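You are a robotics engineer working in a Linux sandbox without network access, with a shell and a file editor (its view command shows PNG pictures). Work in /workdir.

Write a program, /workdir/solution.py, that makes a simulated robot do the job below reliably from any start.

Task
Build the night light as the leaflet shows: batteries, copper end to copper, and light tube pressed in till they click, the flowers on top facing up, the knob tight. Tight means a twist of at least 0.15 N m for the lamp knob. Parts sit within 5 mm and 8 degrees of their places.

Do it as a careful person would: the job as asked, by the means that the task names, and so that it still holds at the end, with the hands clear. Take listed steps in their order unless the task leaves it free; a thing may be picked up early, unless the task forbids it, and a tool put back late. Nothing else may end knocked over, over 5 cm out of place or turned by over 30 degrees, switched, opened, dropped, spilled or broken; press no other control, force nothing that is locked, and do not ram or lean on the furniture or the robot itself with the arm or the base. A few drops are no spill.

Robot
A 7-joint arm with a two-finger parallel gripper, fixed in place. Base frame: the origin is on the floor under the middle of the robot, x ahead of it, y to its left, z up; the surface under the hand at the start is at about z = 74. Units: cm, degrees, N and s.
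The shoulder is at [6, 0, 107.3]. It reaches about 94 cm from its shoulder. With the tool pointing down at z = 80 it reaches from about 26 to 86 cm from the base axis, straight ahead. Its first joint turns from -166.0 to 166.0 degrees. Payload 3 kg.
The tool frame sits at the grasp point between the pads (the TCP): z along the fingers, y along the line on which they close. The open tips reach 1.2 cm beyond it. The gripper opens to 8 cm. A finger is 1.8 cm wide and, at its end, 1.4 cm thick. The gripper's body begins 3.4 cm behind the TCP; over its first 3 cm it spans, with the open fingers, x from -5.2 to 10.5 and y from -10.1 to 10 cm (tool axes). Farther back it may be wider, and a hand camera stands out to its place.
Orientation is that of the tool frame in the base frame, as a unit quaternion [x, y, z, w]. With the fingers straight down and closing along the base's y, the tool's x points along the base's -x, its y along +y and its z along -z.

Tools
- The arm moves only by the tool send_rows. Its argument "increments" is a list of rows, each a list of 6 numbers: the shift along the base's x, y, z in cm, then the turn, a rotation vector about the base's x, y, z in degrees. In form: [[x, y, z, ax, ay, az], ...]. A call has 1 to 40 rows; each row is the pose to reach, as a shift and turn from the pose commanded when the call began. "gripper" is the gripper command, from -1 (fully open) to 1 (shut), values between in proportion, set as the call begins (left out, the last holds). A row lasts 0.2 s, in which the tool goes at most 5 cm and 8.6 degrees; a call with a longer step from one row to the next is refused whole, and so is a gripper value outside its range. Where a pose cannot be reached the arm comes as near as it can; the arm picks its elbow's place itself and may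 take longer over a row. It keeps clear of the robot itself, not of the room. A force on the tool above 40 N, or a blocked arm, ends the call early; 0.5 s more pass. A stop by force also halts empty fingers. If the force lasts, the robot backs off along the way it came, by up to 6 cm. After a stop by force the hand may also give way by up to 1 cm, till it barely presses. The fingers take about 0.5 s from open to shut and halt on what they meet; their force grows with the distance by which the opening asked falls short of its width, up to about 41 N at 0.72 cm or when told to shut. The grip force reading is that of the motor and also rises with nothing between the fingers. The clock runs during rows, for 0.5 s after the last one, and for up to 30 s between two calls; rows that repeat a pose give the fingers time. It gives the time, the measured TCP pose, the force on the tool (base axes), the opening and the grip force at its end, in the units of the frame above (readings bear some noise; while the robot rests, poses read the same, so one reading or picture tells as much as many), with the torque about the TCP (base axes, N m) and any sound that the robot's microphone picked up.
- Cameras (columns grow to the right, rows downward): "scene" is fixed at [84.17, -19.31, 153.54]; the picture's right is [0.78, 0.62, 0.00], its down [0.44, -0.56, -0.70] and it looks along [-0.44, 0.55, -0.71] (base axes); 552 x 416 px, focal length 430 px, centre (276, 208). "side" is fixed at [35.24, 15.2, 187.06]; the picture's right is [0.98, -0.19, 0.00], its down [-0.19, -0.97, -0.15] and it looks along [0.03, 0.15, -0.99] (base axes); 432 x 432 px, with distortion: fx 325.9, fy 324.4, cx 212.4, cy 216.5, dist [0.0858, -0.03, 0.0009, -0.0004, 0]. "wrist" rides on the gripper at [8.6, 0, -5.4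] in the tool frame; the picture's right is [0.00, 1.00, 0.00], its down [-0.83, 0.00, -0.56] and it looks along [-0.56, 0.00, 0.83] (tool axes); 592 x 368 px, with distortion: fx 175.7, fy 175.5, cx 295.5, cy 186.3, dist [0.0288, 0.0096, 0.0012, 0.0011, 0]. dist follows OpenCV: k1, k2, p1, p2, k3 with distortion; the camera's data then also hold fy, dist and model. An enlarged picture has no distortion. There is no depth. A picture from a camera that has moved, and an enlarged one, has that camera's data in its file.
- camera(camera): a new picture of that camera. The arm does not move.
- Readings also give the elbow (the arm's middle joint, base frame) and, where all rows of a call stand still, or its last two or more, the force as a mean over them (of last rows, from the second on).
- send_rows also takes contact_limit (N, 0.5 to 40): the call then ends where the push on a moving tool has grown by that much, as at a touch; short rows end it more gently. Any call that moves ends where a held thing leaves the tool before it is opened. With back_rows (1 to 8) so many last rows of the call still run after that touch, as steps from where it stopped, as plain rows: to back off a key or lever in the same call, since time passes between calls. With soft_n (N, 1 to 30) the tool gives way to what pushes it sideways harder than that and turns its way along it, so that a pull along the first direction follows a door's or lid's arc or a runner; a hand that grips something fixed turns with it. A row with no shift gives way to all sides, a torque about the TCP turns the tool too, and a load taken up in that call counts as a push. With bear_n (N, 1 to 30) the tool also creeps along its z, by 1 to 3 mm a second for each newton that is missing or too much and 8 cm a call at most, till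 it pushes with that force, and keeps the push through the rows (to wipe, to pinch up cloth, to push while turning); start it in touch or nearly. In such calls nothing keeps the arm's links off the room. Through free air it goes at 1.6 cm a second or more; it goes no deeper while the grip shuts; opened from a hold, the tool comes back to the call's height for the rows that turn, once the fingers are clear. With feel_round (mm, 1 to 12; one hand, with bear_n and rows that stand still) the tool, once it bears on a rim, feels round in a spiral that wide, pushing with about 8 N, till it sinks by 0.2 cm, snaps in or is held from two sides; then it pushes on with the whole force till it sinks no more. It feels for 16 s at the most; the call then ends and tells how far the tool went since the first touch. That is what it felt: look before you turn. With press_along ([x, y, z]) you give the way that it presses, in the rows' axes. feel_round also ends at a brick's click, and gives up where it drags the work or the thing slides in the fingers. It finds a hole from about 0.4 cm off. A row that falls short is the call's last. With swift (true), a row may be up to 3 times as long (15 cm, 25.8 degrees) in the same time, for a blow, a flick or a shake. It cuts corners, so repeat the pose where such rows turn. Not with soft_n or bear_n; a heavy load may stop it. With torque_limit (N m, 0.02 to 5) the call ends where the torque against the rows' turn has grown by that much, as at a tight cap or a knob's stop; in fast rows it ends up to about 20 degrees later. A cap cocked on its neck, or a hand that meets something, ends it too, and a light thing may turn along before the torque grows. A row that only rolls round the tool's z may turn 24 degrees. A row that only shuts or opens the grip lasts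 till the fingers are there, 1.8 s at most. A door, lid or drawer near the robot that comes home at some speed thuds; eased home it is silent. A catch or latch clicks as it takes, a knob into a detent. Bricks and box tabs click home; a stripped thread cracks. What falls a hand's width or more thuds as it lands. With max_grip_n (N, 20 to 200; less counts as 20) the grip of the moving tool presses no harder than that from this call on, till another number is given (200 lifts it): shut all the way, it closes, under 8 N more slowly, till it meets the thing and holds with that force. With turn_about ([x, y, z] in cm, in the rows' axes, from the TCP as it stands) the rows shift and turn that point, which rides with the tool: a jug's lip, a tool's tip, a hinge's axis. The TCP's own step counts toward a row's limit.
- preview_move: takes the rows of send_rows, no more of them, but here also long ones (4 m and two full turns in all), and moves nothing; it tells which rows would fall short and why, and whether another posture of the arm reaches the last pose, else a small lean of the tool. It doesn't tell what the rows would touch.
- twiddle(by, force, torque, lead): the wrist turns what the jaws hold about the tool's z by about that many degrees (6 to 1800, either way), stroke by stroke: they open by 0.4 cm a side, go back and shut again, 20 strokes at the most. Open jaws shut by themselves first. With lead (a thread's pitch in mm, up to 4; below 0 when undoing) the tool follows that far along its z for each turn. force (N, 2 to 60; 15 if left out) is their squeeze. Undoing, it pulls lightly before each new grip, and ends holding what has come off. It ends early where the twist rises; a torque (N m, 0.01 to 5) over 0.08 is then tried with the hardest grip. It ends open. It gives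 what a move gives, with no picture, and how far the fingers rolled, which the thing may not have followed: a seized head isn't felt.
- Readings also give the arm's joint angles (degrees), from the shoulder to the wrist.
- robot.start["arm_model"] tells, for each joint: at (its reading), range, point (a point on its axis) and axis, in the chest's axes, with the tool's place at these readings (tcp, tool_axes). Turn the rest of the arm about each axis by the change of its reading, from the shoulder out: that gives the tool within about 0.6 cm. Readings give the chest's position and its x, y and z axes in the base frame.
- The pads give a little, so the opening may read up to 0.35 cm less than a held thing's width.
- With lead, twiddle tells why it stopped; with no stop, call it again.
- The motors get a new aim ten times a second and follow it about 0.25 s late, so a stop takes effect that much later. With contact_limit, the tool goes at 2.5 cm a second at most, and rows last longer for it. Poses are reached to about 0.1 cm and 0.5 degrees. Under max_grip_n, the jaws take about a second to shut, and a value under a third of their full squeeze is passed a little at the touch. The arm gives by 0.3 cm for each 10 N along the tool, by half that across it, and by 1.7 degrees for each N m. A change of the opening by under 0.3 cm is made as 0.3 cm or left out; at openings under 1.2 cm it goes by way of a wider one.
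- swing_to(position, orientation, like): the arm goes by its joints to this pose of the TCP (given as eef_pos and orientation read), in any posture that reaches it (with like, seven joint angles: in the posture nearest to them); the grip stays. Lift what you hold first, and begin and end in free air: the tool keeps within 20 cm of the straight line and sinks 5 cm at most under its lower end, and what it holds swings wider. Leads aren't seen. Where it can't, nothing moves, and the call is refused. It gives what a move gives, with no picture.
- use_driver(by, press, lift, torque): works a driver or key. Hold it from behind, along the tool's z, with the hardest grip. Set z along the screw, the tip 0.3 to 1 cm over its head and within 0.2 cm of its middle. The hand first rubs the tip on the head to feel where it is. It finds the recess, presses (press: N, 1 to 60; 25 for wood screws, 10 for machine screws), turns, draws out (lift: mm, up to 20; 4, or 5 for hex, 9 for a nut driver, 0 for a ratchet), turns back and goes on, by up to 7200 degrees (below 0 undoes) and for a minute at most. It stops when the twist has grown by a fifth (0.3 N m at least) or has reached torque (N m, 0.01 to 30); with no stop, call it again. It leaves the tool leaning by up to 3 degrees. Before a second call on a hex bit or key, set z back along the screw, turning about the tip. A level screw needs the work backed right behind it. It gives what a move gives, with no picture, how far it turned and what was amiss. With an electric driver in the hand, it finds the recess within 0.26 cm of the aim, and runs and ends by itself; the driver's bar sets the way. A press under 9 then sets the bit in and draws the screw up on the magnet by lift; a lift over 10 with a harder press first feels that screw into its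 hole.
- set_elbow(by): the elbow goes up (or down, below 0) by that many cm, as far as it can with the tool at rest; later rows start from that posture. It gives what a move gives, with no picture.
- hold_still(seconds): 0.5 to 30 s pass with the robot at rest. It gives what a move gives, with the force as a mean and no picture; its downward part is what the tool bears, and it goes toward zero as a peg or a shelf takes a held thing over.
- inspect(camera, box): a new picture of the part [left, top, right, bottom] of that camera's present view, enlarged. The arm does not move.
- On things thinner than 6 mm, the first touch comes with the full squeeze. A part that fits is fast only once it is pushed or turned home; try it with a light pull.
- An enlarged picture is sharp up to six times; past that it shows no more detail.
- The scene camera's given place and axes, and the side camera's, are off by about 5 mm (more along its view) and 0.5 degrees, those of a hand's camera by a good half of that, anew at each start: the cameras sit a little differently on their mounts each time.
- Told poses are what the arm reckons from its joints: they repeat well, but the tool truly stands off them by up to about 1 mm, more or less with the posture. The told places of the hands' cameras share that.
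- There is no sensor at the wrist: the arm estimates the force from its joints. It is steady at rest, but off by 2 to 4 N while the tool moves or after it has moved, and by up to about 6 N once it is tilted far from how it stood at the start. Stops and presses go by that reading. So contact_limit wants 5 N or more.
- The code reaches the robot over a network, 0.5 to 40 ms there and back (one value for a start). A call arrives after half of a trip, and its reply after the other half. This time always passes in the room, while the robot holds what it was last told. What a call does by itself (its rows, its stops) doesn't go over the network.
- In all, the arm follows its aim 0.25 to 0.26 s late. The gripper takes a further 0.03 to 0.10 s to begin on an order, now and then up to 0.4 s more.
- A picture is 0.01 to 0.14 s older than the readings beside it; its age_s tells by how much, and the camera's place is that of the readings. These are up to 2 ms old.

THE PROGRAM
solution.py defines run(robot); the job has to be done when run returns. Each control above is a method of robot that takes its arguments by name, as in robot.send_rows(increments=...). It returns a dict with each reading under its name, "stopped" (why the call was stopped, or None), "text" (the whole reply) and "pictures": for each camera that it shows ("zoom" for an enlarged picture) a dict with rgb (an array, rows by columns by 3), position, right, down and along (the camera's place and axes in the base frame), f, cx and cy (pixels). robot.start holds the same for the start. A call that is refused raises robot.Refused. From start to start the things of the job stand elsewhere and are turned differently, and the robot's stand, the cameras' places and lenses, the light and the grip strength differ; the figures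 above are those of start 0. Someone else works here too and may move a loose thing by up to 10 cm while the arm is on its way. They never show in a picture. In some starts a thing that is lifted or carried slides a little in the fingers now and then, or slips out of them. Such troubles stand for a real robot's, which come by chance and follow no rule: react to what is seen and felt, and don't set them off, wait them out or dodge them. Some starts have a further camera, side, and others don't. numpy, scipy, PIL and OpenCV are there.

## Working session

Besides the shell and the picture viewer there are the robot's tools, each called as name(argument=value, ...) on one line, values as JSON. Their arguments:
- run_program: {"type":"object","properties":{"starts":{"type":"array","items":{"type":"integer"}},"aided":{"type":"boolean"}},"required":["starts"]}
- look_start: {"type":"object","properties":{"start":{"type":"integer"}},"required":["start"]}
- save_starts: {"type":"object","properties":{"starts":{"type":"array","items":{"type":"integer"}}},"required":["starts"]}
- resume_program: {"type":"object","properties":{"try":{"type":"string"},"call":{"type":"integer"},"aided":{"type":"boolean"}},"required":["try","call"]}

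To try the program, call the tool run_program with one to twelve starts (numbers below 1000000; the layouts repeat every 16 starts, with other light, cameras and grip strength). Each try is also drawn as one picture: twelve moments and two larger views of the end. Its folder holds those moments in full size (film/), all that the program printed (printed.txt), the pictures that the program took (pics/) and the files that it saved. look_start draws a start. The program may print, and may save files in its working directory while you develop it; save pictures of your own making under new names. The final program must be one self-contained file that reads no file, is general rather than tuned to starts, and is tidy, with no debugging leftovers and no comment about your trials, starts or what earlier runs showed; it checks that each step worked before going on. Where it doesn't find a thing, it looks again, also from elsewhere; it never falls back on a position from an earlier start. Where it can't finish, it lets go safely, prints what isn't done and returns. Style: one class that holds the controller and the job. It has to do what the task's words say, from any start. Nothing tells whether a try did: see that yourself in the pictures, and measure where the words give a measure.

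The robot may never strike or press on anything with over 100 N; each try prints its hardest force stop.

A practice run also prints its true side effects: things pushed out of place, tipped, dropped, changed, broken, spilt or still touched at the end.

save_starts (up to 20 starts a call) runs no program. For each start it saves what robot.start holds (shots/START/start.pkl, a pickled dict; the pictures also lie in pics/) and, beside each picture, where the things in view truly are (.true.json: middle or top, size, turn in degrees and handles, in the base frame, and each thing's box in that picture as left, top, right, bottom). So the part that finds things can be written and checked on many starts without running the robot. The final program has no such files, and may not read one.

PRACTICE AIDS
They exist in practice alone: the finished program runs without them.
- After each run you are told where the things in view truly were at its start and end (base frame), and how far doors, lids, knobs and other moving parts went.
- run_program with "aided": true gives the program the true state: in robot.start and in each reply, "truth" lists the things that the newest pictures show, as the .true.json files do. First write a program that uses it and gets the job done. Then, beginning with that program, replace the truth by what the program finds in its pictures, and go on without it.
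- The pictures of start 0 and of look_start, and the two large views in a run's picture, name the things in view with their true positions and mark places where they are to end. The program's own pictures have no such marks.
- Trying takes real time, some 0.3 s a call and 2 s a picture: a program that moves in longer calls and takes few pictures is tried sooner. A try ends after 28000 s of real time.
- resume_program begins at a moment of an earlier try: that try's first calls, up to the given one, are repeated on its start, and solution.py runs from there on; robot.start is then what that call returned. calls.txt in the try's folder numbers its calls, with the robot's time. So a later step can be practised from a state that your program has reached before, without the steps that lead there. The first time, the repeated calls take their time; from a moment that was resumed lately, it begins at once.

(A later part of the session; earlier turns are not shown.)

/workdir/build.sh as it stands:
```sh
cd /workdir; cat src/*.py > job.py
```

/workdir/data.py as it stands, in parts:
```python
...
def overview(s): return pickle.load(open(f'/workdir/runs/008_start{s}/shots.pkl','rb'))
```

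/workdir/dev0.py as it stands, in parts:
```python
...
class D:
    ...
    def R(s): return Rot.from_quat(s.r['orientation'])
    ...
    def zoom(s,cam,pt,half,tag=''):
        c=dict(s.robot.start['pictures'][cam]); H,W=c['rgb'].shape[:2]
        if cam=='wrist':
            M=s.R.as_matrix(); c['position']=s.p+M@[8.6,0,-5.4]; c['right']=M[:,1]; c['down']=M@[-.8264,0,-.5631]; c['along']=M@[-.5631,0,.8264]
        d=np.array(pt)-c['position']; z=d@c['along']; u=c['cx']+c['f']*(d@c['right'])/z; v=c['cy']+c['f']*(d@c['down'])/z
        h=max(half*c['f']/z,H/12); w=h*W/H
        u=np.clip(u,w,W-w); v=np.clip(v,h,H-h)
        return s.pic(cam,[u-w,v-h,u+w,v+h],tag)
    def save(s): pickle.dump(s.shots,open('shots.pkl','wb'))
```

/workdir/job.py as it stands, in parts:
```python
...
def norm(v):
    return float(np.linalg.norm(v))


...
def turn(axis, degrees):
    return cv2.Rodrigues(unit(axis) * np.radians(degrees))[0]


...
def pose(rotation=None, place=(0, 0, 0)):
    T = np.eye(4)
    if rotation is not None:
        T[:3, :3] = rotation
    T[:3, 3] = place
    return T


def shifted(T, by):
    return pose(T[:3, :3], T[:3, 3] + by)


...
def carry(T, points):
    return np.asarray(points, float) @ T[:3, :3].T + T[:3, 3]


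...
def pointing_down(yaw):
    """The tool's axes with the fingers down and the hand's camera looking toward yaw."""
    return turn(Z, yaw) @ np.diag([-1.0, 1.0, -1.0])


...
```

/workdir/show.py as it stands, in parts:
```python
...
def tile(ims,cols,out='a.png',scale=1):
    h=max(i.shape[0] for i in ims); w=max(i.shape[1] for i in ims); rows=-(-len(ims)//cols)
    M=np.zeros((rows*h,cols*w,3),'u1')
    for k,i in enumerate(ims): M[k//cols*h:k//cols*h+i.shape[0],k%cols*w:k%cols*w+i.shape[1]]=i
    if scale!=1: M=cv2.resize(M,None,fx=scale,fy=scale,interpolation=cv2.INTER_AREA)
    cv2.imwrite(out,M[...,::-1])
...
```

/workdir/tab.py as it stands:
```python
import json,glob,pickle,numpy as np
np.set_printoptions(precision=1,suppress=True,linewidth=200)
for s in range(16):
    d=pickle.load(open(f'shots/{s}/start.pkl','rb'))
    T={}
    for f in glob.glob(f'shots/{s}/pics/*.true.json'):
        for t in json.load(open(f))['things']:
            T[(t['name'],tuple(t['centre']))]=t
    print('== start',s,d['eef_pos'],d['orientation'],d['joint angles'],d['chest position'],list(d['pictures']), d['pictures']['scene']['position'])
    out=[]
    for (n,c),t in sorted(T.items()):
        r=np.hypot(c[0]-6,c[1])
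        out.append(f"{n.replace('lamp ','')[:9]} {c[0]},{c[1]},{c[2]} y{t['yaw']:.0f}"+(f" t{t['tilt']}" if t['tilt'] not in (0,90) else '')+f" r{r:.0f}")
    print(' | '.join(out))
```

View /workdir/start0/pics/000_scene.png

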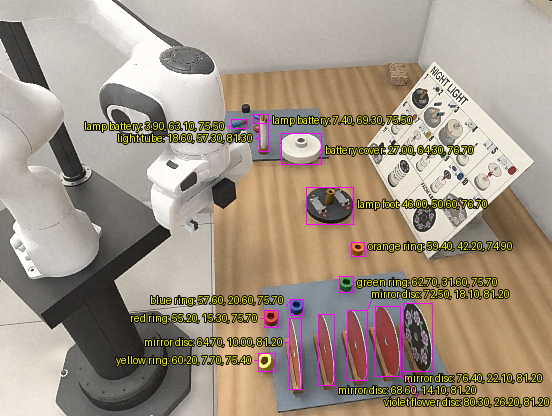

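```bash
cd /workdir && cat data.py dev0.py show.py && python3 -c "
import pickle,json
s=pickle.load(open('shots/0/start.pkl','rb'))
print(s.keys())
print(json.dumps(s['arm_model']))
print(s['text'][:1500])
print(open('shots/0/pics/000_scene.true.json').read()[:1800])
" ; python3 tab.py | head -60
```

```text
import pickle,json,glob,numpy as np
def truth(s):
    T={}
    for f in glob.glob(f'/workdir/shots/{s%16}/pics/*.true.json'):
        for t in json.load(open(f))['things']: T[(t['name'],tuple(t['centre']))]=t
    return list(T.values())
OV=(17,18,20,22,24,25,26,27,28,29,30,31)
def overview(s): return pickle.load(open(f'/workdir/runs/008_start{s}/shots.pkl','rb'))
import numpy as np, pickle, time
from scipy.spatial.transform import Rotation as Rot
def down(yaw): return Rot.from_euler('z',yaw,degrees=True)*Rot.from_quat([0,1,0,0])
class D:
    def __init__(s,robot): s.robot=robot; s.r=robot.start; s.shots=[]
    @property
    def p(s): return np.array(s.r['eef_pos'])
    @property
    def R(s): return Rot.from_quat(s.r['orientation'])
    def go(s,p,R=None,**kw):
        R=R or s.R
        d=np.array(p)-s.p; w=np.degrees((R*s.R.inv()).as_rotvec())
        n=int(max(np.linalg.norm(d)/4.5,np.linalg.norm(w)/8,1))+1
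        s.r=s.robot.send_rows(increments=[list(np.r_[d,w]*(k+1)/n) for k in range(n)],**kw)
        if s.r['stopped'] or 'reach' in s.r['text']: print(s.r['text'])
    def pic(s,cam,box=None,tag=''):
        q=s.robot.camera(camera=cam) if box is None else s.robot.inspect(camera=cam,box=[float(b) for b in box])
        P=dict(list(q['pictures'].values())[0]); P.update(tag=tag,cam=cam,read={k:v for k,v in s.r.items() if k not in('pictures','arm_model')},truth=q.get('truth'))
        s.shots.append(P); return P
    def zoom(s,cam,pt,half,tag=''):
        c=dict(s.robot.start['pictures'][cam]); H,W=c['rgb'].shape[:2]
        if cam=='wrist':
            M=s.R.as_matrix(); c['position']=s.p+M@[8.6,0,-5.4]; c['right']=M[:,1]; c['down']=M@[-.8264,0,-.5631]; c['along']=M@[-.5631,0,.8264]
        d=np.array(pt)-c['position']; z=d@c['along']; u=c['cx']+c['f']*(d@c['right'])/z; v=c['cy']+c['f']*(d@c['down'])/z
        h=max(half*c['f']/z,H/12); w=h*W/H
        u=np.clip(u,w,W-w); v=np.clip(v,h,H-h)
        return s.pic(cam,[u-w,v-h,u+w,v+h],tag)
    def save(s): pickle.dump(s.shots,open('shots.pkl','wb'))
import sys,pickle,numpy as np,cv2
def tile(ims,cols,out='a.png',scale=1):
    h=max(i.shape[0] for i in ims); w=max(i.shape[1] for i in ims); rows=-(-len(ims)//cols)
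    M=np.zeros((rows*h,cols*w,3),'u1')
    for k,i in enumerate(ims): M[k//cols*h:k//cols*h+i.shape[0],k%cols*w:k%cols*w+i.shape[1]]=i
    if scale!=1: M=cv2.resize(M,None,fx=scale,fy=scale,interpolation=cv2.INTER_AREA)
    cv2.imwrite(out,M[...,::-1])
def ortho(view,T,half,n=560,step=1,hy=None):
    from core import project,sample,carry
    a=(np.arange(n)-(n-1)/2)*2*half/n
    A,B=np.meshgrid(a,-a)
    X=carry(T,np.stack([A,B,0*A],-1))
    im=sample(view.rgb,project(view,X)).copy()
    o=im.copy()
    for k in np.arange(-20,20,step):
        x=int(round((k+half)/2/half*n-.5)); cv2.line(o,(x,0),(x,n),(0,255,255),1); cv2.line(o,(0,n-1-x),(n,n-1-x),(0,255,255),1)
    im=cv2.addWeighted(im,.75,o,.25,0)
    for k in np.arange(-20,20,step):
        x=int(round((k+half)/2/half*n-.5)); cv2.putText(im,f'{k:g}',(x,12),0,.35,(255,0,0)); cv2.putText(im,f'{k:g}',(0,n-1-x),0,.35,(255,0,0))
    return im
dict_keys(['stopped', 'text', 'time', 'eef_pos', 'orientation', 'force', 'wrist_torque', 'width', 'finger_force', 'joint angles', 'elbow', 'chest position', 'chest axes', 'pictures', 'arm_model'])
{"at": [21.27, -20.64, 2.02, 154.25, 0.99, 46.33, 22.51], "range": [[-164.0, 164.0], [-99.0, 99.0], [-164.0, 164.0], [6.0, 174.0], [-164.0, 164.0], [-33.0, 179.0], [-209.0, 119.0]], "point": [[6.0, 0.0, 0.0], [6.0, 0.0, 0.0], [-4.38, -4.04, 29.57], [2.71, -0.97, 32.48], [33.59, 11.97, 11.96], [33.59, 11.97, 11.96], [41.73, 15.34, 1.26]], "axis": [[0.0, 0.0, 1.0], [-0.3628, 0.9319, 0.0], [-0.3284, -0.1279, 0.9358], [-0.3933, 0.9193, -0.0124], [0.6688, 0.2769, -0.6899], [-0.3824, 0.924, 0.0001], [0.0007, 0.0004, -1.0]], "slides": [false, false, false, false, false, false, false], "tcp": [41.74, 15.34, -8.74], "tool_axes": [[-1.0, 0.0005, -0.0007], [0.0005, 1.0, 0.0004], [0.0007, 0.0004, -1.0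]]}
time: 0.0
eef_pos: [41.73, 15.33, 98.56]
orientation: [0.0, 1.0, 0.0, 0.0]
force: [0.0, 0.0, 0.0]
wrist_torque: [0.0, 0.0, 0.0]
width: 8.0
finger_force: 0.0
joint angles: [21.3, -20.6, 2.0, 154.3, 1.0, 46.3, 22.5]
elbow: [2.71, -1.02, 139.81]
chest position: [-0.01, -0.02, 107.28]
chest axes: [[1.0, 0.0, 0.0], [0.0, 1.0, 0.0], [0.0, 0.0, 1.0]]
{"time_s": 0.0, "things": [{"name": "lamp foot", "centre": [46.0, 50.6, 76.7], "size": [12.2, 12.2, 5.5], "yaw": -118.0, "tilt": 0, "foot_top_z": [74.0, 79.5], "box": [306, 187, 353, 224]}, {"name": "battery cover", "centre": [27.0, 64.3, 76.7], "size": [11.8, 11.8, 3.8], "yaw": 143.0, "tilt": 0, "foot_top_z": [74.8, 78.6], "box": [281, 133, 321, 164]}, {"name": "red ring", "centre": [55.2, 15.3, 75.7], "size": [2.8, 2.7, 1.8], "yaw": 160.0, "tilt": 0, "foot_top_z": [74.8, 76.6], "box": [264, 310, 278, 327]}, {"name": "mirror disc", "centre": [64.7, 10.0, 81.2], "size": [12.0, 12.0, 0.1], "yaw": -44.0, "tilt": 90, "foot_top_z": [75.0, 87.4], "box": [289, 318, 301, 389]}, {"name": "orange ring", "centre": [59.4, 42.2, 74.9], "size": [2.8, 2.7, 1.8], "yaw": 59.0, "tilt": 0, "foot_top_z": [74.0, 75.8], "box": [351, 242, 364, 256]}, {"name": "mirror disc", "centre": [68.6, 14.1, 81.2], "size": [12.0, 12.0, 0.1], "yaw": -44.0, "tilt": 90, "foot_top_z": [75.0, 87.4], "box": [318, 314, 334, 385]}, {"name": "yellow ring", "centre": [60.2, 7.7, 75.4], "size": [2.8, 2.7, 1.8], "yaw": 100.0, "tilt": 24, "foot_top_z": [73.8, 77.0], "box": [258, 353, 275, 371]}, {"name": "mirror disc", "centre": [72.5, 18.1, 81.2], "size": [12.0, 12.0, 0.1], "yaw": -44.0, "tilt": 90, "foot_top_z": [75.0, 87.4], "box": [347, 310, 367, 380]}, {"name": "green ring", "centre": [62.7, 31.6, 75.7], "size": [2.8, 2.7, 1.8], "yaw": 0.0, "tilt": 0, "foot_top_z": [74.8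, 76.6], "box": [339, 276, 353, 292]}, {"name": "mirror disc", "centre": [76.4, 22.1, 81.2], "size": [12.0, 12.0, 0.1], "yaw": -44.0, "tilt": 90, "foot_top_z": [75.0, 87.4], "box": [375, 306, 400, 376]}, {"name": "blue ring", "centre": [57.6, 20.6, 75.7], "size": [2.8, 2.7, 1.8], "yaw": 24.0, "tilt": 0, "foot_top_z": [74.8, 76.6], "box": [290, 2
== start 0 [41.73, 15.33, 98.56] [0.0, 1.0, 0.0, 0.0] [21.3, -20.6, 2.0, 154.3, 1.0, 46.3, 22.5] [-0.01, -0.02, 107.28] ['scene', 'wrist', 'side'] [ 84.2 -19.3 153.5]
battery c 27.0,64.3,76.7 y143 r68 | blue ring 57.6,20.6,75.7 y24 r56 | fibre was 10.5,64.2,75.9 y-49 r64 | green rin 62.7,31.6,75.7 y0 r65 | battery 3.9,63.1,75.5 y-20 r63 | battery 7.4,69.3,75.5 y-89 r69 | foot 46.0,50.6,76.7 y-118 r65 | light tub 18.6,57.3,81.3 y-49 r59 | mirror di 64.7,10.0,81.2 y-44 r60 | mirror di 68.6,14.1,81.2 y-44 r64 | mirror di 72.5,18.1,81.2 y-44 r69 | mirror di 76.4,22.1,81.2 y-44 r74 | orange ri 59.4,42.2,74.9 y59 r68 | red ring 55.2,15.3,75.7 y160 r52 | violet fl 80.3,26.2,81.2 y-44 r79 | yellow ri 60.2,7.7,75.4 y100 t24 r55
== start 1 [38.78, 29.17, 99.52] [0.0, 1.0, 0.0, 0.0] [40.8, -12.7, 0.9, 145.0, 0.3, 47.8, 41.4] [-0.01, -0.01, 107.3] ['scene', 'wrist', 'side'] [ 50.  -31.2 203.3]
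battery c 8.1,77.9,76.7 y46 r78 | blue ring 66.8,38.5,75.7 y75 r72 | fibre was 17.6,71.7,75.9 y-41 r73 | green rin 70.7,30.8,75.7 y116 r72 | battery 25.0,74.5,75.5 y-20 r77 | battery 34.4,72.6,75.5 y-56 r78 | foot 54.9,55.3,76.7 y-71 r74 | light tub 26.5,65.9,81.3 y-41 r69 | mirror di 69.0,12.8,81.2 y-41 r64 | mirror di 72.6,17.0,81.2 y-41 r69 | mirror di 76.3,21.3,81.2 y-41 r73 | mirror di 79.9,25.5,81.2 y-41 r78 | orange ri 69.2,53.1,74.9 y-43 r83 | red ring 62.4,35.0,75.4 y120 t29 r66 | violet fl 83.5,29.8,81.2 y-41 r83 | yellow ri 65.4,23.3,75.7 y92 r64
== start 2 [12.92, 46.32, 99.2] [0.0, 1.0, 0.0, 0.0] [77.4, -7.4, 4.1, 139.7, 0.7, 47.7, 80.9] [0.02, 0.0, 107.3] ['scene', 'wrist', 'side'] [ 29.7 -13.4 166.6]
battery c 19.0,82.6,76.7 y156 r84 | blue ring 64.3,30.8,75.7 y50 r66 | fibre was 17.0,66.6,75.9 y-47 r68 | green rin 53.2,19.0,75.7 y-95 r51 | battery 26.1,73.7,75.5 y161 r76 | battery 31.2,68.9,75.5 y121 r73 | foot 43.3,59.1,76.7 y43 r70 | light tub 25.3,60.0,81.3 y-47 r63 | mirror di 62.2,13.2,81.2 y-45 r58 | mirror di 66.1,17.2,81.2 y-45 r63 | mirror di 70.0,21.1,81.2 y-45 r67 | mirror di 74.0,25.1,81.2 y-45 r72 | orange ri 65.9,45.0,75.4 y-83 t23 r75 | red ring 61.7,37.1,75.7 y8 r67 | violet fl 77.9,29.1,81.2 y-45 r78 | yellow ri 45.9,23.0,75.4 y153 t24 r46
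== start 3 [42.92, 35.91, 99.61] [0.0, 1.0, 0.0, 0.0] [43.4, -0.2, 0.8, 130.6, 0.0, 49.6, 44.2] [-0.01, -0.01, 107.3] ['scene', 'wrist', 'side'] [ 64.2 -35.1 156. ]
battery c 13.3,73.6,76.7 y29 r74 | blue ring 56.3,-3.2,75.7 y43 r50 | fibre was 12.0,60.7,75.9 y-46 r61 | green rin 51.9,18.7,75.7 y99 r50 | battery 12.4,44.0,75.5 y119 t9 r44 | battery 25.5,56.3,75.5 y91 t9 r60 | foot 49.2,37.4,76.7 y54 r57 | light tub 20.3,54.2,81.3 y-46 r56 | mirror di 57.5,0.9,81.2 y-45 r52 | mirror di 61.5,4.8,81.2 y-45 r56 | mirror di 65.5,8.7,81.2 y-45 r60 | mirror di 69.4,12.7,81.2 y-45 r65 | orange ri 76.4,25.9,74.9 y-54 r75 | red ring 50.2,7.3,75.7 y-168 r45 | violet fl 73.4,16.6,81.2 y-45 r69 | yellow ri 42.8,11.3,75.7 y105 r38
== start 4 [43.15, 22.18, 108.8] [-0.001, 1.0, 0.0, 0.001] [29.8, -20.7, 1.0, 138.0, 0.4, 62.7, 30.5] [0.01, -0.0, 107.31] ['scene', 'wrist', 'side'] [-18.5  59.6 152.6]
battery c 31.5,68.5,76.7 y-55 r73 | blue ring 57.5,8.9,75.4 y-32 t22 r52 | fibre was 25.2,59.3,75.9 y-39 r62 | green rin 69.5,23.3,75.7 y-125 r68 | battery 19.9,70.0,75.5 y158 t9 r71 | battery 21.5,48.7,75.5 y147 t9 r51 | foot 60.6,40.6,76.7 y-108 r68 | light tub 34.3,53.9,81.3 y-39 r61 | mirror di 67.7,5.8,81.2 y-45 r62 | mirror di 71.6,9.8,81.2 y-45 r66 | mirror di 75.6,13.7,81.2 y-45 r71 | mirror di 79.6,17.7,81.2 y-45 r76 | orange ri 78.5,35.7,75.4 y-115 t27 r81 | red ring 67.2,18.7,75.7 y133 r64 | violet fl 83.5,21.6,81.2 y-45 r80 | yellow ri 63.1,15.2,75.7 y-20 r59
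== start 5 [39.69, -0.49, 108.7] [0.0, 1.0, 0.0, 0.0] [3.2, -39.4, -3.6, 152.5, -2.5, 66.8, 1.4] [0.01, -0.01, 107.3] ['scene', 'wrist', 'side'] [-39.   49.  152.4]
battery c 21.8,82.3,76.7 y86 r84 | blue ring 58.2,9.4,75.7 y80 r53 | fibre was 16.5,65.5,75.9 y-48 r66 | green rin 63.9,22.0,75.7 y-139 r62 | battery 7.5,69.2,75.5 y102 r69 | battery 12.8,63.5,75.5 y35 r64 | foot 48.2,46.4,76.7 y-1 r63 | light tub 24.6,58.6,81.3 y-48 r61 | mirror di 66.1,7.8,81.2 y-40 r61 | mirror di 69.7,12.0,81.2 y-40 r65 | mirror di 73.4,16.3,81.2 y-40 r69 | mirror di 77.0,20.6,81.2 y-40 r74 | orange ri 73.1,34.4,75.7 y-40 r75 | red ring 56.0,23.2,75.7 y103 r55 | violet fl 80.6,24.8,81.2 y-40 r79 | yellow ri 65.3,32.8,75.7 y101 r68
== start 6 [19.12, 36.41, 106.43] [0.001, 1.0, 0.0, 0.0] [68.8, -27.9, 1.2, 147.7, 0.7, 60.2, 69.7] [-0.0, -0.01, 107.3] ['scene', 'wrist', 'side'] [ 40.2 -28.2 153.4]
battery c 17.0,74.6,76.7 y-100 r75 | blue ring 55.8,22.0,75.7 y-173 r54 | fibre was 13.6,62.4,75.9 y-43 r63 | green rin 60.5,28.3,75.7 y-114 r61 | battery 7.0,62.3,75.5 y-132 r62 | battery 17.9,54.8,75.5 y-125 r56 | foot 48.6,49.3,76.7 y124 r65 | light tub 22.4,56.4,81.3 y-43 r59 | mirror di 58.4,10.5,81.2 y-41 r53 | mirror di 62.1,14.7,81.2 y-41 r58 | mirror di 65.8,19.0,81.2 y-41 r63 | mirror di 69.4,23.2,81.2 y-41 r68 | orange ri 67.2,37.4,75.7 y70 r72 | red ring 47.7,26.6,75.7 y125 r49 | violet fl 73.1,27.4,81.2 y-41 r72 | yellow ri 53.1,10.8,75.7 y-27 r48
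== start 7 [35.5, 33.03, 107.2] [0.0, 1.0, 0.0, -0.001] [46.7, -18.0, 1.5, 137.9, 0.6, 60.2, 47.8] [-0.01, -0.0, 107.29] ['scene', 'wrist', 'side'] [ 50.4 -31.  164.5]
battery c 27.8,73.7,76.5 y-41 t6 r77 | blue ring 53.1,10.0,75.7 y-172 r48 | fibre was 22.3,53.3,75.9 y-48 r56 | green rin 71.1,17.5,75.7 y20 r67 | battery 19.8,62.4,75.5 y58 r64 | battery 43.9,47.4,74.7 y129 t13 r61 | foot 50.1,39.7,76.7 y-98 r59 | light tub 30.5,46.5,81.3 y-48 r53 | mirror di 67.7,-1.3,81.2 y-45 r62 | mirror di 71.6,2.7,81.2 y-45 r66 | mirror di 75.6,6.7,81.2 y-45 r70 | mirror di 79.6,10.6,81.2 y-45 r74 | orange ri 76.8,33.1,74.9 y-48 r78 | red ring 70.1,-8.3,75.7 y-7 r65 | violet fl 83.5,14.6,81.2 y-45 r79 | yellow ri 62.6,8.5,75.7 y19 r57
== start 8 [52.6, 4.14, 99.78] [0.001, 1.0, 0.0, 0.001] [5.0, -8.1, 0.1, 139.6, 0.0, 48.4, 5.1] [0.01, -0.0, 107.3] ['scene', 'wrist', 'side'] [-44.2  50.4 155.7]
battery c 16.6,84.6,76.7 y-169 r85 | blue ring 45.8,21.2,75.7 y-17 r45 | fibre was 14.5,66.6,75.9 y-47 r67 | green rin 53.0,22.8,75.7 y151 r52 | battery 9.2,74.1,75.5 y19 r74 | battery 27.2,64.3,75.5 y153 r68 | foot 39.6,50.5,76.7 y-83 r61 | light tub 22.8,60.0,81.3 y-47 r62 | mirror di 53.3,9.9,81.2 y-50 r48 | mirror di 57.6,13.5,81.2 y-50 r53 | mirror di 61.8,17.1,81.2 y-50 r58 | mirror di 66.1,20.8,81.2 y-50 r64 | orange ri 77.8,44.8,74.9 y64 r85 | red ring 41.2,18.8,75.7 y-59 r40 | violet fl 70.4,24.4,81.2 y-50 r69 | yellow ri 44.8,14.7,75.7 y-140 r41
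== start 9 [-1.11, 48.51, 106.53] [0.0, 1.0, 0.0, 0.0] [32.4, -20.7, 61.7, 129.4, 20.5, 62.3, 82.6] [-0.0, 0.0, 107.29] ['scene', 'wrist', 'side'] [ 72.  -41.5 183.3]
battery c 25.7,80.2,76.7 y57 r83 | blue ring 66.0,38.1,75.7 y35 r71 | fibre was 12.3,77.1,75.9 y-51 r77 | green rin 85.6,35.6,75.7 y-11 r87 | battery 0.5,77.0,75.5 y174 r77 | battery 9.9,82.9,75.5 y115 r83 | foot 47.1,66.0,76.7 y-144 r78 | light tub 20.2,69.9,81.3 y-51 r71 | mirror di 61.9,21.0,81.2 y-46 r60 | mirror di 66.0,24.9,81.2 y-46 r65 | mirror di 70.0,28.8,81.2 y-46 r70 | mirror di 74.1,32.6,81.2 y-46 r76 | orange ri 66.8,50.4,75.7 y55 r79 | red ring 46.3,33.4,75.4 y9 t24 r52 | violet fl 78.1,36.5,81.2 y-46 r81 | yellow ri 53.7,19.9,74.9 y-86 r52
== start 10 [11.49, 44.92, 103.3] [0.0, 1.0, 0.002, 0.0] [73.7, -13.9, 9.1, 139.9, 2.8, 53.8, 80.9] [-0.0, 0.0, 107.31] ['scene', 'wrist', 'side'] [ 60.5 -72.2 164.7]
battery c 11.3,82.3,76.7 y-147 t8 r82 | blue ring 47.0,20.5,75.7 y147 r46 | fibre was 12.9,67.5,75.9 y-50 r68 | green rin 59.7,1.3,75.7 y-13 r54 | battery 4.9,65.0,75.5 y-134 r65 | battery 27.4,60.3,75.3 y34 t14 r64 | foot 41.4,46.6,76.7 y-160 r59 | light tub 20.8,60.4,81.3 y-50 r62 | mirror di 58.6,7.0,81.2 y-45 r53 | mirror di 62.6,10.9,81.2 y-45 r58 | mirror di 66.6,14.9,81.2 y-45 r62 | mirror di 70.5,18.8,81.2 y-45 r67 | orange ri 61.9,45.6,74.9 y37 r72 | red ring 80.9,21.7,75.7 y134 r78 | violet fl 74.5,22.8,81.2 y-45 r72 | yellow ri 52.6,15.2,75.7 y80 r49
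== start 11 [6.11, 47.66, 108.27] [0.0, 1.0, 0.0, 0.0] [61.5, -14.2, 26.8, 130.9, 7.2, 62.0, 84.1] [0.02, -0.01, 107.3] ['scene', 'wrist', 'side'] [ 46.9 -16.9 166.4]
battery c 10.8,79.9,76.7 y35 r80 | blue ring 49.7,18.1,75.7 y48 r47 | fibre was 13.7,64.7,75.9 y-38 r65 | green rin 57.2,29.3,75.7 y163 r59 | battery 15.8,50.1,75.5 y-116 t9 r51 | battery 30.2,63.3,75.5 y106 t9 r68 | foot 48.8,42.1,76.7 y141 r60 | light tub 22.9,59.4,81.3 y-38 r62 | mirror di 56.7,10.7,81.2 y-45 r52 | mirror di 60.6,14.7,81.2 y-45 r57 | mirror di 64.6,18.7,81.2 y-45 r62 | mirror di 68.5,22.7,81.2 y-45 r66 | orange ri 82.4,44.0,74.9 y4 r88 | red ring 54.8,24.4,75.7 y-152 r55 | violet fl 72.5,26.7,81.2 y-45 r72 | yellow ri 43.8,22.3,75.7 y179 r44
== start 12 [38.68, 13.76, 106.75] [0.0, 1.0, 0.0, 0.0] [26.4, -34.7, -3.4, 152.3, -2.2, 62.4, 24.7] [-0.0, -0.01, 107.3] ['scene', 'wrist', 'side'] [ 95.4 -12.8 148.3]
battery c 26.3,79.0,76.7 y137 r82 | blue ring 57.2,32.4,75.7 y82 r61 | fibre was 17.0,73.1,75.9 y-44 r74 | green rin 65.8,29.4,75.7 y14 r67 | battery 4.2,75.2,75.5 y-109 t27 r75 | battery 13.5,62.3,75.5 y0 t9 r63 | foot 43.7,59.1,76.7 y97 r70 | light tub 25.6,66.9,81.3 y-44 r70 | mirror di 66.0,15.9,81.2 y-52 r62 | mirror di 70.4,19.3,81.2 y-52 r67 | mirror di 74.8,22.8,81.2 y-52 r72 | mirror di 79.2,26.3,81.2 y-52 r78 | orange ri 65.0,49.3,74.9 y45 r77 | red ring 65.4,11.7,75.7 y-128 r61 | violet fl 83.6,29.8,81.2 y-52 r83 | yellow ri 53.7,25.2,75.7 y157 r54
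== start 13 [45.73, 16.17, 99.02] [-0.001, 1.0, 0.002, 0.0] [21.8, -13.9, 0.3, 147.1, 0.3, 46.8, 21.8] [0.01, 0.0, 107.3] ['scene', 'wrist', 'side'] [ 47.1 -33.6 199.1]
battery c 20.6,81.1,76.7 y63 r82 | blue ring 59.4,12.6,75.7 y-160 r55 | fibre was 20.5,66.6,75.9 y-52 r68 | green rin 57.9,19.3,75.7 y-149 r55 | battery 11.4,70.0,75.5 y60 r70 | battery 24.9,63.3,75.5 y44 r66 | foot 55.9,51.5,76.7 y-147 r72 | light tub 28.2,59.3,81.3 y-52 r63 | mirror di 65.6,11.6,81.2 y-47 r61 | mirror di 69.7,15.4,81.2 y-47 r66 | mirror di 73.8,19.2,81.2 y-47 r70 | mirror di 77.9,23.1,81.2 y-47 r76 | orange ri 71.7,41.5,75.7 y136 r78 | red ring 64.4,5.6,75.4 y81 t22 r59 | violet fl 82.0,26.9,81.2 y-47 r81 | yellow ri 62.7,29.6,75.7 y-50 r64
== start 14 [39.85, 9.83, 105.69] [0.0, 1.0, -0.001, 0.0] [16.9, -34.4, -0.6, 153.8, -0.4, 60.6, 16.6] [-0.0, -0.02, 107.28] ['scene', 'wrist', 'side'] [ 18.4 -51.6 171.2]
battery c 60.5,37.3,76.6 y-101 t7 r66 | blue ring 56.0,-24.4,75.7 y96 r56 | fibre was 52.5,24.3,75.9 y-89 r52 | green rin 51.4,-29.2,75.7 y-148 r54 | battery 42.7,30.5,75.5 y79 t9 r48 | battery 63.1,15.3,75.5 y133 t9 r59 | foot 66.2,-9.6,76.7 y46 r61 | light tub 54.1,13.8,81.3 y-89 r50 | mirror di 46.4,-41.0,81.2 y-91 r58 | mirror di 52.0,-41.1,81.2 y-91 r62 | mirror di 57.6,-41.3,81.2 y-91 r66 | mirror di 63.2,-41.4,81.2 y-91 r71 | orange ri 78.6,-26.5,74.9 y138 r77 | red ring 41.9,-30.0,75.4 y-21 t27 r47 | violet fl 68.8,-41.5,81.2 y-91 r75 | yellow ri 47.5,-53.1,74.9 y-124 r67
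== start 15 [39.38, 11.39, 101.87] [0.001, 1.0, 0.0, -0.001] [24.4, -31.4, -5.7, 157.5, -3.7, 54.0, 21.8] [0.02, -0.0, 107.3] ['scene', 'wrist', 'side'] [ 62.4 -19.7 166.2]
battery c 14.9,76.8,76.7 y-15 r77 | blue ring 65.4,18.2,75.7 y-35 r62 | fibre was 17.8,63.9,75.9 y-48 r65 | green rin 67.4,22.7,75.7 y32 r65 | battery 19.0,54.0,75.5 y89 r56 | battery 32.4,65.9,75.5 y41 r71 | foot 51.1,52.4,76.7 y-55 r69 | light tub 26.0,57.1,81.3 y-48 r61 | mirror di 67.1,6.5,81.2 y-45 r61 | mirror di 71.1,10.4,81.2 y-45 r66 | mirror di 75.1,14.4,81.2 y-45 r71 | mirror di 79.1,18.3,81.2 y-45 r75 | orange ri 74.8,38.5,75.7 y147 r79 | red ring 58.3,18.5,75.7 y-148 r55 | violet fl 83.1,22.2,81.2 y-45 r80 | yellow ri 61.6,15.1,75.7 y-127 r58
```

```bash
cd /workdir && python3 -c "
import data,show,cv2
S=data.overview(17)
show.tile([S[i]['rgb'] for i in (0,2,5,3)],2,'a.png')
"; ls runs/008_start17; cat runs/008_start17/calls.txt | head -30
```

```text
calls.txt
film
film.png
pics
printed.txt
shots.pkl
solution.py
1 2.9 s swing_to
2 2.9 s camera
3 3.0 s inspect
4 4.4 s swing_to
5 4.5 s camera
6 4.5 s inspect
7 4.6 s inspect
8 6.8 s swing_to
9 6.9 s camera
10 6.9 s inspect
11 9.8 s swing_to
12 9.8 s camera
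13 9.8 s inspect
```

View /workdir/a.png

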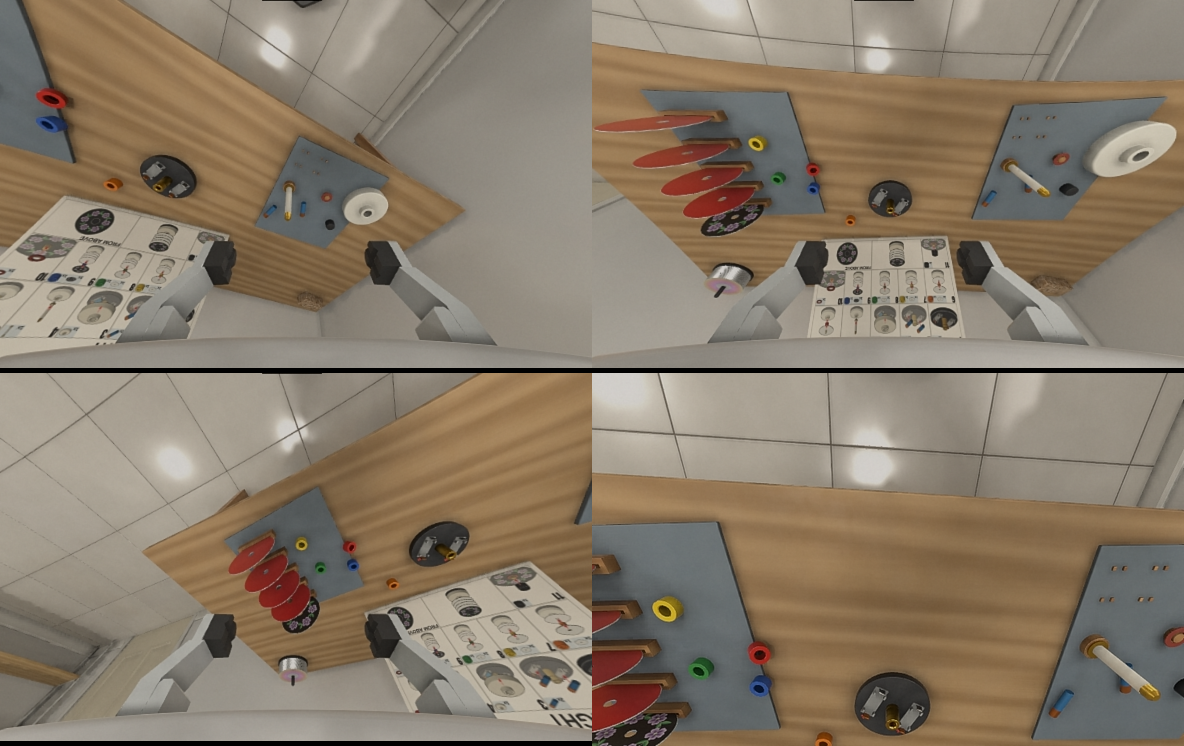

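```bash
cd /workdir && cat > ex.py <<'EOF'
import numpy as np, pickle, sys
sys.path.insert(0,'/workdir')
from job import *
from dev0 import D
class E(D):
    @property
    def T(s): return pose(s.R.as_matrix(), s.p)
    def say(s,tag=''):
        r=s.r; first=[l for l in r['text'].split('\n') if not l.split(':')[0] in ('time','eef_pos','orientation','force','wrist_torque','width','finger_force','joint angles','elbow','chest position','chest axes')]
        print(tag,'t',r['time'],'p',r['eef_pos'],'F',r['force'],'M',r['wrist_torque'],'w',r['width'],r['finger_force'],'|',r['stopped'],'|',' '.join(first)[:400])
    def mv(s,G,step=4.5,tag=None,hold=0,**kw):
        d=G[:3,3]-s.p; w=np.degrees(Rotation.from_matrix(G[:3,:3]@s.T[:3,:3].T).as_rotvec())
        n=min(40-hold,int(max(np.linalg.norm(d)/step,np.linalg.norm(w)/8))+1)
        rows=[list(np.r_[d,w]*(k+1)/n) for k in range(n)]
        s.r=s.robot.send_rows(increments=rows+rows[-1:]*hold,**kw)
        if tag is not None or s.r['stopped'] or 'reach' in s.r['text']: s.say(tag or '')
    def by(s,d,**kw): s.mv(shifted(s.T,np.array(d,float)),**kw)
    def grip(s,w,tag=None,**kw):
        s.r=s.robot.send_rows(increments=[[0]*6],gripper=float(np.clip(1-w/4,-1,1)),**kw)
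        if tag is not None: s.say(tag)
    def swing(s,G,like=None,tag=None):
        kw={} if like is None else dict(like=[float(v) for v in like])
        s.r=s.robot.swing_to(position=list(G[:3,3]),orientation=list(Rotation.from_matrix(G[:3,:3]).as_quat()),**kw)
        if tag is not None: s.say(tag); print('  q',s.r['joint angles'])
    def truth(s,name):
        q=s.robot.camera(camera='scene')
        out=[t for t in q.get('truth',[]) if name in t['name']]
        for t in out: print('   truth',t['name'],t['centre'],'yaw',t['yaw'],'tilt',t['tilt'],t['foot_top_z'])
        return out
def dn(yaw,p): return pose(pointing_down(yaw),p)
FOOT0=pose(turn(Z,-118),(46.0,50.6,74))
EOF
cat > solution.py <<'EOF'
import sys; sys.path.insert(0,'/workdir')
from ex import *
def run(robot):
    e=E(robot)
    # battery 1 by its ends: axis heading 70 -> tool y heading 70 (yaw -20)
    b=np.array([3.9,63.1,75.5])
    e.swing(dn(-20,b+[0,0,22]),tag='over')
    e.mv(dn(-20,b+[0,0,5])); e.zoom('wrist',b,4)
    e.mv(dn(-20,b+[0,0,0.75]),step=1,contact_limit=8,tag='down')
    e.grip(0,tag='grip',max_grip_n=20)
    e.by([0,0,20],tag='lift'); e.zoom('wrist',e.p,4)
    s=carry(FOOT0,[3.3,0,2.5])
    e.swing(dn(-118,s+[0,0,20]),like=[45,20,0,90,0,70,163],tag='over foot')
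    e.save()
EOF
sh build.sh
```

```text
(no output)
```

```bash
cd /workdir && cat > solution.py <<'EOF'
import sys; sys.path.insert(0,'/workdir')
from ex import *
def run(robot):
    e=E(robot)
    b=np.array([3.9,63.1,75.5])
    e.swing(dn(160,b+[0,0,22]),tag='over')
    e.mv(dn(160,b+[0,0,5])); e.zoom('wrist',b,4)
    e.mv(dn(160,b+[0,0,0.8]),step=1,contact_limit=8,tag='down')
    e.grip(0,tag='grip',max_grip_n=20)
    e.by([0,0,20],tag='lift'); e.zoom('wrist',e.p,4)
    s=carry(FOOT0,[3.3,0,2.5])
    e.swing(dn(62,s+[0,0,20]),tag='over foot')
    e.mv(dn(62,s+[0,0,4]),tag='hover'); e.zoom('wrist',s,4)
    e.mv(dn(62,s+[0,0,0.5]),step=.2,contact_limit=6,tag='touch'); e.zoom('wrist',s,4); e.truth('lamp')
    e.grip(5.6,tag='open'); e.by([0,0,4]); e.zoom('wrist',s,4); e.truth('lamp')
    e.grip(0); 
    e.mv(dn(62,s+[0,0,1.2]),step=.2,contact_limit=30,tag='press'); e.truth('lamp')
    e.by([0,0,4],tag='up'); e.grip(8); e.zoom('wrist',s,4); e.truth('lamp')
    e.save()
EOF
cat > sh.py <<'EOF'
import sys,pickle,show
S=pickle.load(open(sys.argv[1]+'/shots.pkl','rb'))
idx=[int(a) for a in sys.argv[2:]] or range(len(S))
ims=[S[i]['rgb'] for i in idx]
show.tile(ims,2 if len(ims)<=4 else 3,'a.png',1 if len(ims)<=4 else .75)
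EOF
```

```text
(no output)
```

run_program(starts=[0], aided=true)

```text
start 0: the program ran to its end; ended at 30 s after 24 calls; force stops 0; side effects: none; picture: runs/009_start0/film.png
truly, at the start (base frame, cm): lamp foot middle [46.0, 50.6, 76.7], turned -118.0 degrees; battery cover middle [27.0, 64.3, 76.7], turned 143.0 degrees; red ring middle [55.2, 15.3, 75.7], turned 160.0 degrees; mirror disc middle [64.7, 10.0, 81.2], turned -44.0 degrees; orange ring middle [59.4, 42.2, 74.9], turned 59.0 degrees; mirror disc middle [68.6, 14.1, 81.2], turned -44.0 degrees; yellow ring middle [60.2, 7.7, 75.4], turned 100.0 degrees; mirror disc middle [72.5, 18.1, 81.2], turned -44.0 degrees; green ring middle [62.7, 31.6, 75.7], turned 0.0 degrees; mirror disc middle [76.4, 22.1, 81.2], turned -44.0 degrees; blue ring middle [57.6, 20.6, 75.7], turned 24.0 degrees; violet flower disc middle [80.3, 26.2, 81.2], turned -44.0 degrees; fibre washer middle [10.5, 64.2, 75.9], turned -49.0 degrees; lamp battery middle [3.9, 63.1, 75.5], turned -20.0 degrees; lamp battery middle [7.4, 69.3, 75.5], turned -89.0 degrees; light tube middle [18.6, 57.3, 81.3], turned -49.0 degrees
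truly, at the end (base frame, cm): lamp foot middle [46.0, 50.6, 76.7], turned -118.0 degrees; battery cover middle [27.0, 64.3, 76.7], turned 143.0 degrees; red ring middle [55.2, 15.3, 75.7], turned 160.0 degrees; mirror disc middle [64.7, 10.0, 81.2], turned -44.0 degrees; orange ring middle [59.4, 42.2, 74.9], turned 59.0 degrees; mirror disc middle [68.6, 14.1, 81.2], turned -44.0 degrees; yellow ring middle [60.2, 7.7, 75.4], turned 100.0 degrees; mirror disc middle [72.5, 18.1, 81.2], turned -44.0 degrees; green ring middle [62.7, 31.6, 75.7], turned 0.0 degrees; mirror disc middle [76.4, 22.1, 81.2], turned -44.0 degrees; blue ring middle [57.6, 20.6, 75.7], turned 24.0 degrees; violet flower disc middle [80.3, 26.2, 81.2], turned -44.0 degrees; fibre washer middle [10.5, 64.2, 75.9], turned -49.0 degrees; lamp battery middle [44.4, 47.7, 76.6], turned -118.0 degrees; lamp battery middle [7.4, 69.2, 75.5], turned -89.0 degrees; light tube middle [18.6, 57.3, 81.3], turned -49.0 degrees
's z of: [220.0, -180.0]
grip t 8.7 p [3.88, 63.08, 76.27] F [-0.8, -0.3, 1.1] M [0.07, -0.08, -0.13] w 4.98 18.9 | None | mean force: [-0.7, -0.39, 0.98] joints allow a turn about the tool's z of: [220.0, -180.0]
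lift t 10.2 p [3.86, 63.0, 96.21] F [-0.3, -0.5, -0.6] M [0.0, 0.02, -0.03] w 4.98 17.8 | None | joints allow a turn about the tool's z of: [190.0, -170.0]
over foot t 12.4 p [44.46, 47.65, 96.52] F [-0.9, -1.0, 1.0] M [-0.08, 0.01, -0.08] w 4.98 18.7 | None | 
  q [54.2, 17.6, -3.3, 111.3, 1.3, 51.2, -11.7]
hover t 13.8 p [44.43, 47.71, 80.43] F [-0.6, -0.8, -0.7] M [0.17, 0.07, -0.06] w 4.98 17.9 | None | joints allow a turn about the tool's z of: [160.0, -230.0]
touch t 17.4 p [44.45, 47.78, 78.24] F [-1.2, -0.7, 1.0] M [0.06, -0.18, -0.05] w 4.98 18.0 | stopped in row 15: the force on the tool changed by as much as was asked; the commanded pose now lies on the row's line, as far along as the tool got | joints allow a turn about the tool's z of: [160.0, -230.0] stopped in row 15: the force on the tool changed by as much as was asked; the commanded pose now lies on the row's line, as far along as the tool got
   truth lamp foot [46.0, 50.6, 76.7] yaw -118.0 tilt 0 [74.0, 79.5]
   truth lamp battery [44.4, 47.7, 77.3] yaw -118.0 tilt 1 [76.5, 78.0]
   truth lamp battery [7.4, 69.2, 75.5] yaw -89.0 tilt 9 [74.7, 76.3]
open t 18.4 p [44.44, 47.78, 78.24] F [-1.2, -0.4, 0.6] M [0.01, -0.17, -0.05] w 5.59 0.1 | None | mean force: [-1.06, -0.34, 0.65] joints allow a turn about the tool's z of: [160.0, -230.0]
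   truth lamp foot [46.0, 50.6, 76.7] yaw -118.0 tilt 0 [74.0, 79.5]
   truth lamp battery [44.4, 47.7, 77.3] yaw -118.0 tilt 1 [76.5, 78.0]
   truth lamp battery [7.4, 69.2, 75.5] yaw -89.0 tilt 9 [74.7, 76.3]
press t 27.4 p [44.59, 47.85, 78.53] F [-1.5, -1.3, 14.9] M [0.01, 0.04, -0.12] w 0.0 11.2 | None | joints allow a turn about the tool's z of: [160.0, -230.0] heard: snap
   truth lamp foot [46.0, 50.6, 76.7] yaw -118.0 tilt 0 [74.0, 79.5]
   truth lamp battery [44.4, 47.7, 76.6] yaw -118.0 tilt 9 [75.8, 77.4]
   truth lamp battery [7.4, 69.2, 75.5] yaw -89.0 tilt 9 [74.7, 76.3]
up t 28.3 p [44.52, 47.66, 81.73] F [0.0, -1.1, 0.2] M [-0.04, 0.04, -0.08] w 0.0 10.8 | None | joints allow a turn about the tool's z of: [160.0, -230.0]
   truth lamp foot [46.0, 50.6, 76.7] yaw -118.0 tilt 0 [74.0, 79.5]
   truth lamp battery [44.4, 47.7, 76.6] yaw -118.0 tilt 8 [75.8, 77.4]
   truth lamp battery [7.4, 69.2, 75.5] yaw -89.0 tilt 9 [74.7, 76.3]
```

```bash
cd /workdir && python3 sh.py runs/009_start0 && head -5 runs/009_start0/printed.txt; cat runs/009_start0/calls.txt | tail -3
```

```text
over t 2.8 p [3.81, 63.13, 97.5] F [-0.6, -0.2, 1.5] M [-0.07, -0.06, -0.2] w 8.0 0.1 | None | 
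  q [57.6, 24.7, 38.3, 105.8, -18.4, 55.9, -56.4]
down t 6.5 p [3.89, 63.08, 76.27] F [-0.8, 0.0, 0.9] M [0.05, -0.11, -0.13] w 8.0 0.2 | None | joints allow a turn about the tool's z of: [220.0, -180.0]
grip t 8.7 p [3.88, 63.08, 76.27] F [-0.8, -0.3, 1.1] M [0.07, -0.08, -0.13] w 4.98 18.9 | None | mean force: [-0.7, -0.39, 0.98] joints allow a turn about the tool's z of: [220.0, -180.0]
lift t 10.2 p [3.86, 63.0, 96.21] F [-0.3, -0.5, -0.6] M [0.0, 0.02, -0.03] w 4.98 17.8 | None | joints allow a turn about the tool's z of: [190.0, -170.0]
22 29.5 s send_rows
23 29.5 s inspect
24 29.6 s camera
```

View /workdir/a.png

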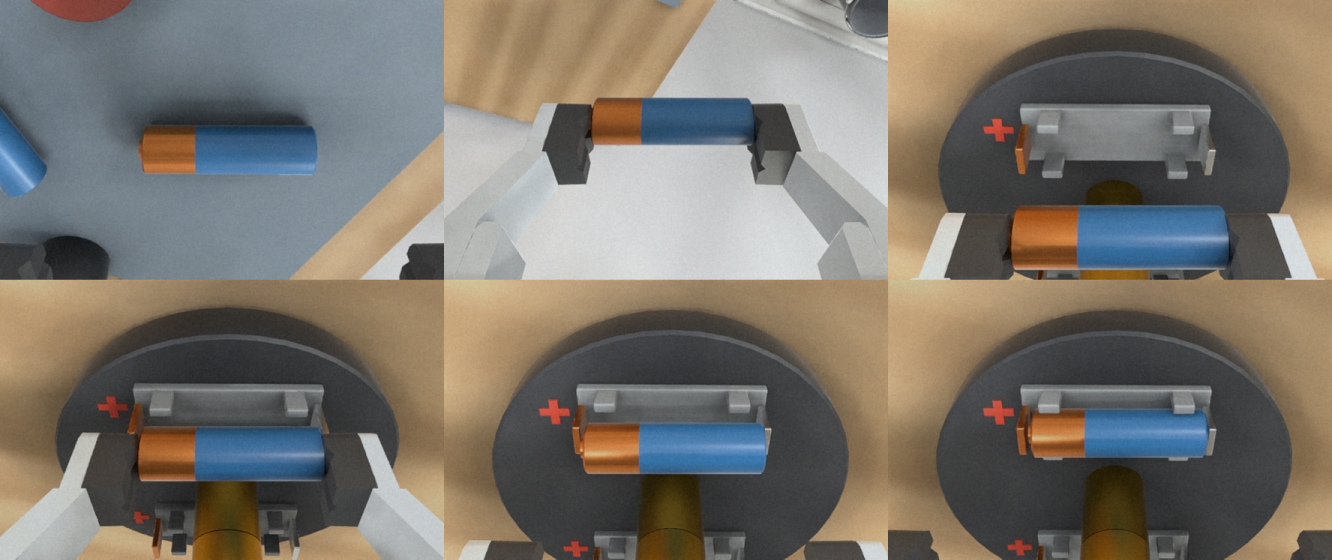

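```bash
cd /workdir
cat > solution.py <<'EOF'
import sys; sys.path.insert(0,'/workdir')
from ex import *
def run(robot):
    e=E(robot)
    e.by([0,0,15])
    b=np.array([7.4,69.25,75.5])
    e.swing(dn(91,b+[0,0,22]))
    e.grip(6.5)
    e.mv(dn(91,b+[0,0,5])); e.zoom('wrist',b,4)
    e.mv(dn(91,b+[0,0,0.9]),step=1,contact_limit=8,tag='down')
    e.grip(0,tag='grip',max_grip_n=20)
    e.by([0,0,20])
    s=carry(FOOT0,[-3.3,0,2.5])
    e.swing(dn(62,s+[0,0,20]))
    e.mv(dn(62,s+[0,0,4]))
    e.mv(dn(62,s+[0,0,1.75]),step=.2,contact_limit=6,tag='touch'); e.zoom('wrist',s,4)
    e.grip(5.6); e.by([0,0,2]); e.truth('battery')
    e.grip(0); 
    e.mv(dn(62,s+[0,0,2.8]))
    for k in range(8):
        e.r=robot.send_rows(increments=[[0,0,-.1,0,0,0],[0,0,-.2,0,0,0]]); e.say('press')
    e.by([0,0,4],tag='up'); e.grip(8); e.zoom('wrist',s,4); e.truth('battery')
    e.by([0,0,14])
    c=np.array([27.0,64.3,78.85])
    e.swing(dn(70,c+[0,0,18])); e.mv(dn(70,c+[0,0,4])); e.mv(dn(70,c),step=1,contact_limit=8,tag='cover down')
    e.grip(0,tag='grip',max_grip_n=200); e.by([0,0,18],tag='lift'); e.zoom('wrist',e.p,8)
    f=np.array([46,50.6,79.65])
    e.swing(dn(50,f+[0,0,17])); e.mv(dn(50,f+[0,0,5]),tag='hover'); e.truth('cover')
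    e.mv(dn(50,f+[0,0,-.3]),step=.3,contact_limit=8,tag='cover set'); e.zoom('wrist',f,5); e.truth('o')
    e.save()
EOF
```

```text
(no output)
```

resume_program(try="009_start0", call=24, aided=true)

```text
start 0: the program crashed; ended at 35 s after 4 calls; force stops 0; side effects: none; picture: runs/010_start0/film.png
truly, at the start (base frame, cm): lamp foot middle [46.0, 50.6, 76.7], turned -118.0 degrees; battery cover middle [27.0, 64.3, 76.7], turned 143.0 degrees; red ring middle [55.2, 15.3, 75.7], turned 160.0 degrees; mirror disc middle [64.7, 10.0, 81.2], turned -44.0 degrees; orange ring middle [59.4, 42.2, 74.9], turned 59.0 degrees; mirror disc middle [68.6, 14.1, 81.2], turned -44.0 degrees; yellow ring middle [60.2, 7.7, 75.4], turned 100.0 degrees; mirror disc middle [72.5, 18.1, 81.2], turned -44.0 degrees; green ring middle [62.7, 31.6, 75.7], turned 0.0 degrees; mirror disc middle [76.4, 22.1, 81.2], turned -44.0 degrees; blue ring middle [57.6, 20.6, 75.7], turned 24.0 degrees; violet flower disc middle [80.3, 26.2, 81.2], turned -44.0 degrees; fibre washer middle [10.5, 64.2, 75.9], turned -49.0 degrees; lamp battery middle [3.9, 63.1, 75.5], turned -20.0 degrees; lamp battery middle [7.4, 69.3, 75.5], turned -89.0 degrees; light tube middle [18.6, 57.3, 81.3], turned -49.0 degrees
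truly, at the end (base frame, cm): lamp foot middle [46.0, 50.6, 76.7], turned -118.0 degrees; battery cover middle [27.0, 64.3, 76.7], turned 143.0 degrees; red ring middle [55.2, 15.3, 75.7], turned 160.0 degrees; mirror disc middle [64.7, 10.0, 81.2], turned -44.0 degrees; orange ring middle [59.4, 42.2, 74.9], turned 59.0 degrees; mirror disc middle [68.6, 14.1, 81.2], turned -44.0 degrees; yellow ring middle [60.2, 7.7, 75.4], turned 100.0 degrees; mirror disc middle [72.5, 18.1, 81.2], turned -44.0 degrees; green ring middle [62.7, 31.6, 75.7], turned 0.0 degrees; mirror disc middle [76.4, 22.1, 81.2], turned -44.0 degrees; blue ring middle [57.6, 20.6, 75.7], turned 24.0 degrees; violet flower disc middle [80.3, 26.2, 81.2], turned -44.0 degrees; fibre washer middle [10.5, 64.2, 75.9], turned -49.0 degrees; lamp battery middle [44.4, 47.7, 76.6], turned -118.0 degrees; lamp battery middle [4.1, 64.3, 75.5], turned -177.0 degrees; light tube middle [18.6, 57.3, 81.3], turned -49.0 degrees
Traceback (most recent call last):
  File "solution.py", line 9, in run
    e.mv(dn(91,b+[0,0,5])); e.zoom('wrist',b,4)
                            ~~~~~~^^^^^^^^^^^^^
  File "/workdir/dev0.py", line 21, in zoom
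    c=dict(s.robot.start['pictures'][cam]); H,W=c['rgb'].shape[:2]
           ~~~~~~~~~~~~~~~~~~~~~~~~~^^^^^
KeyError: 'wrist'
```

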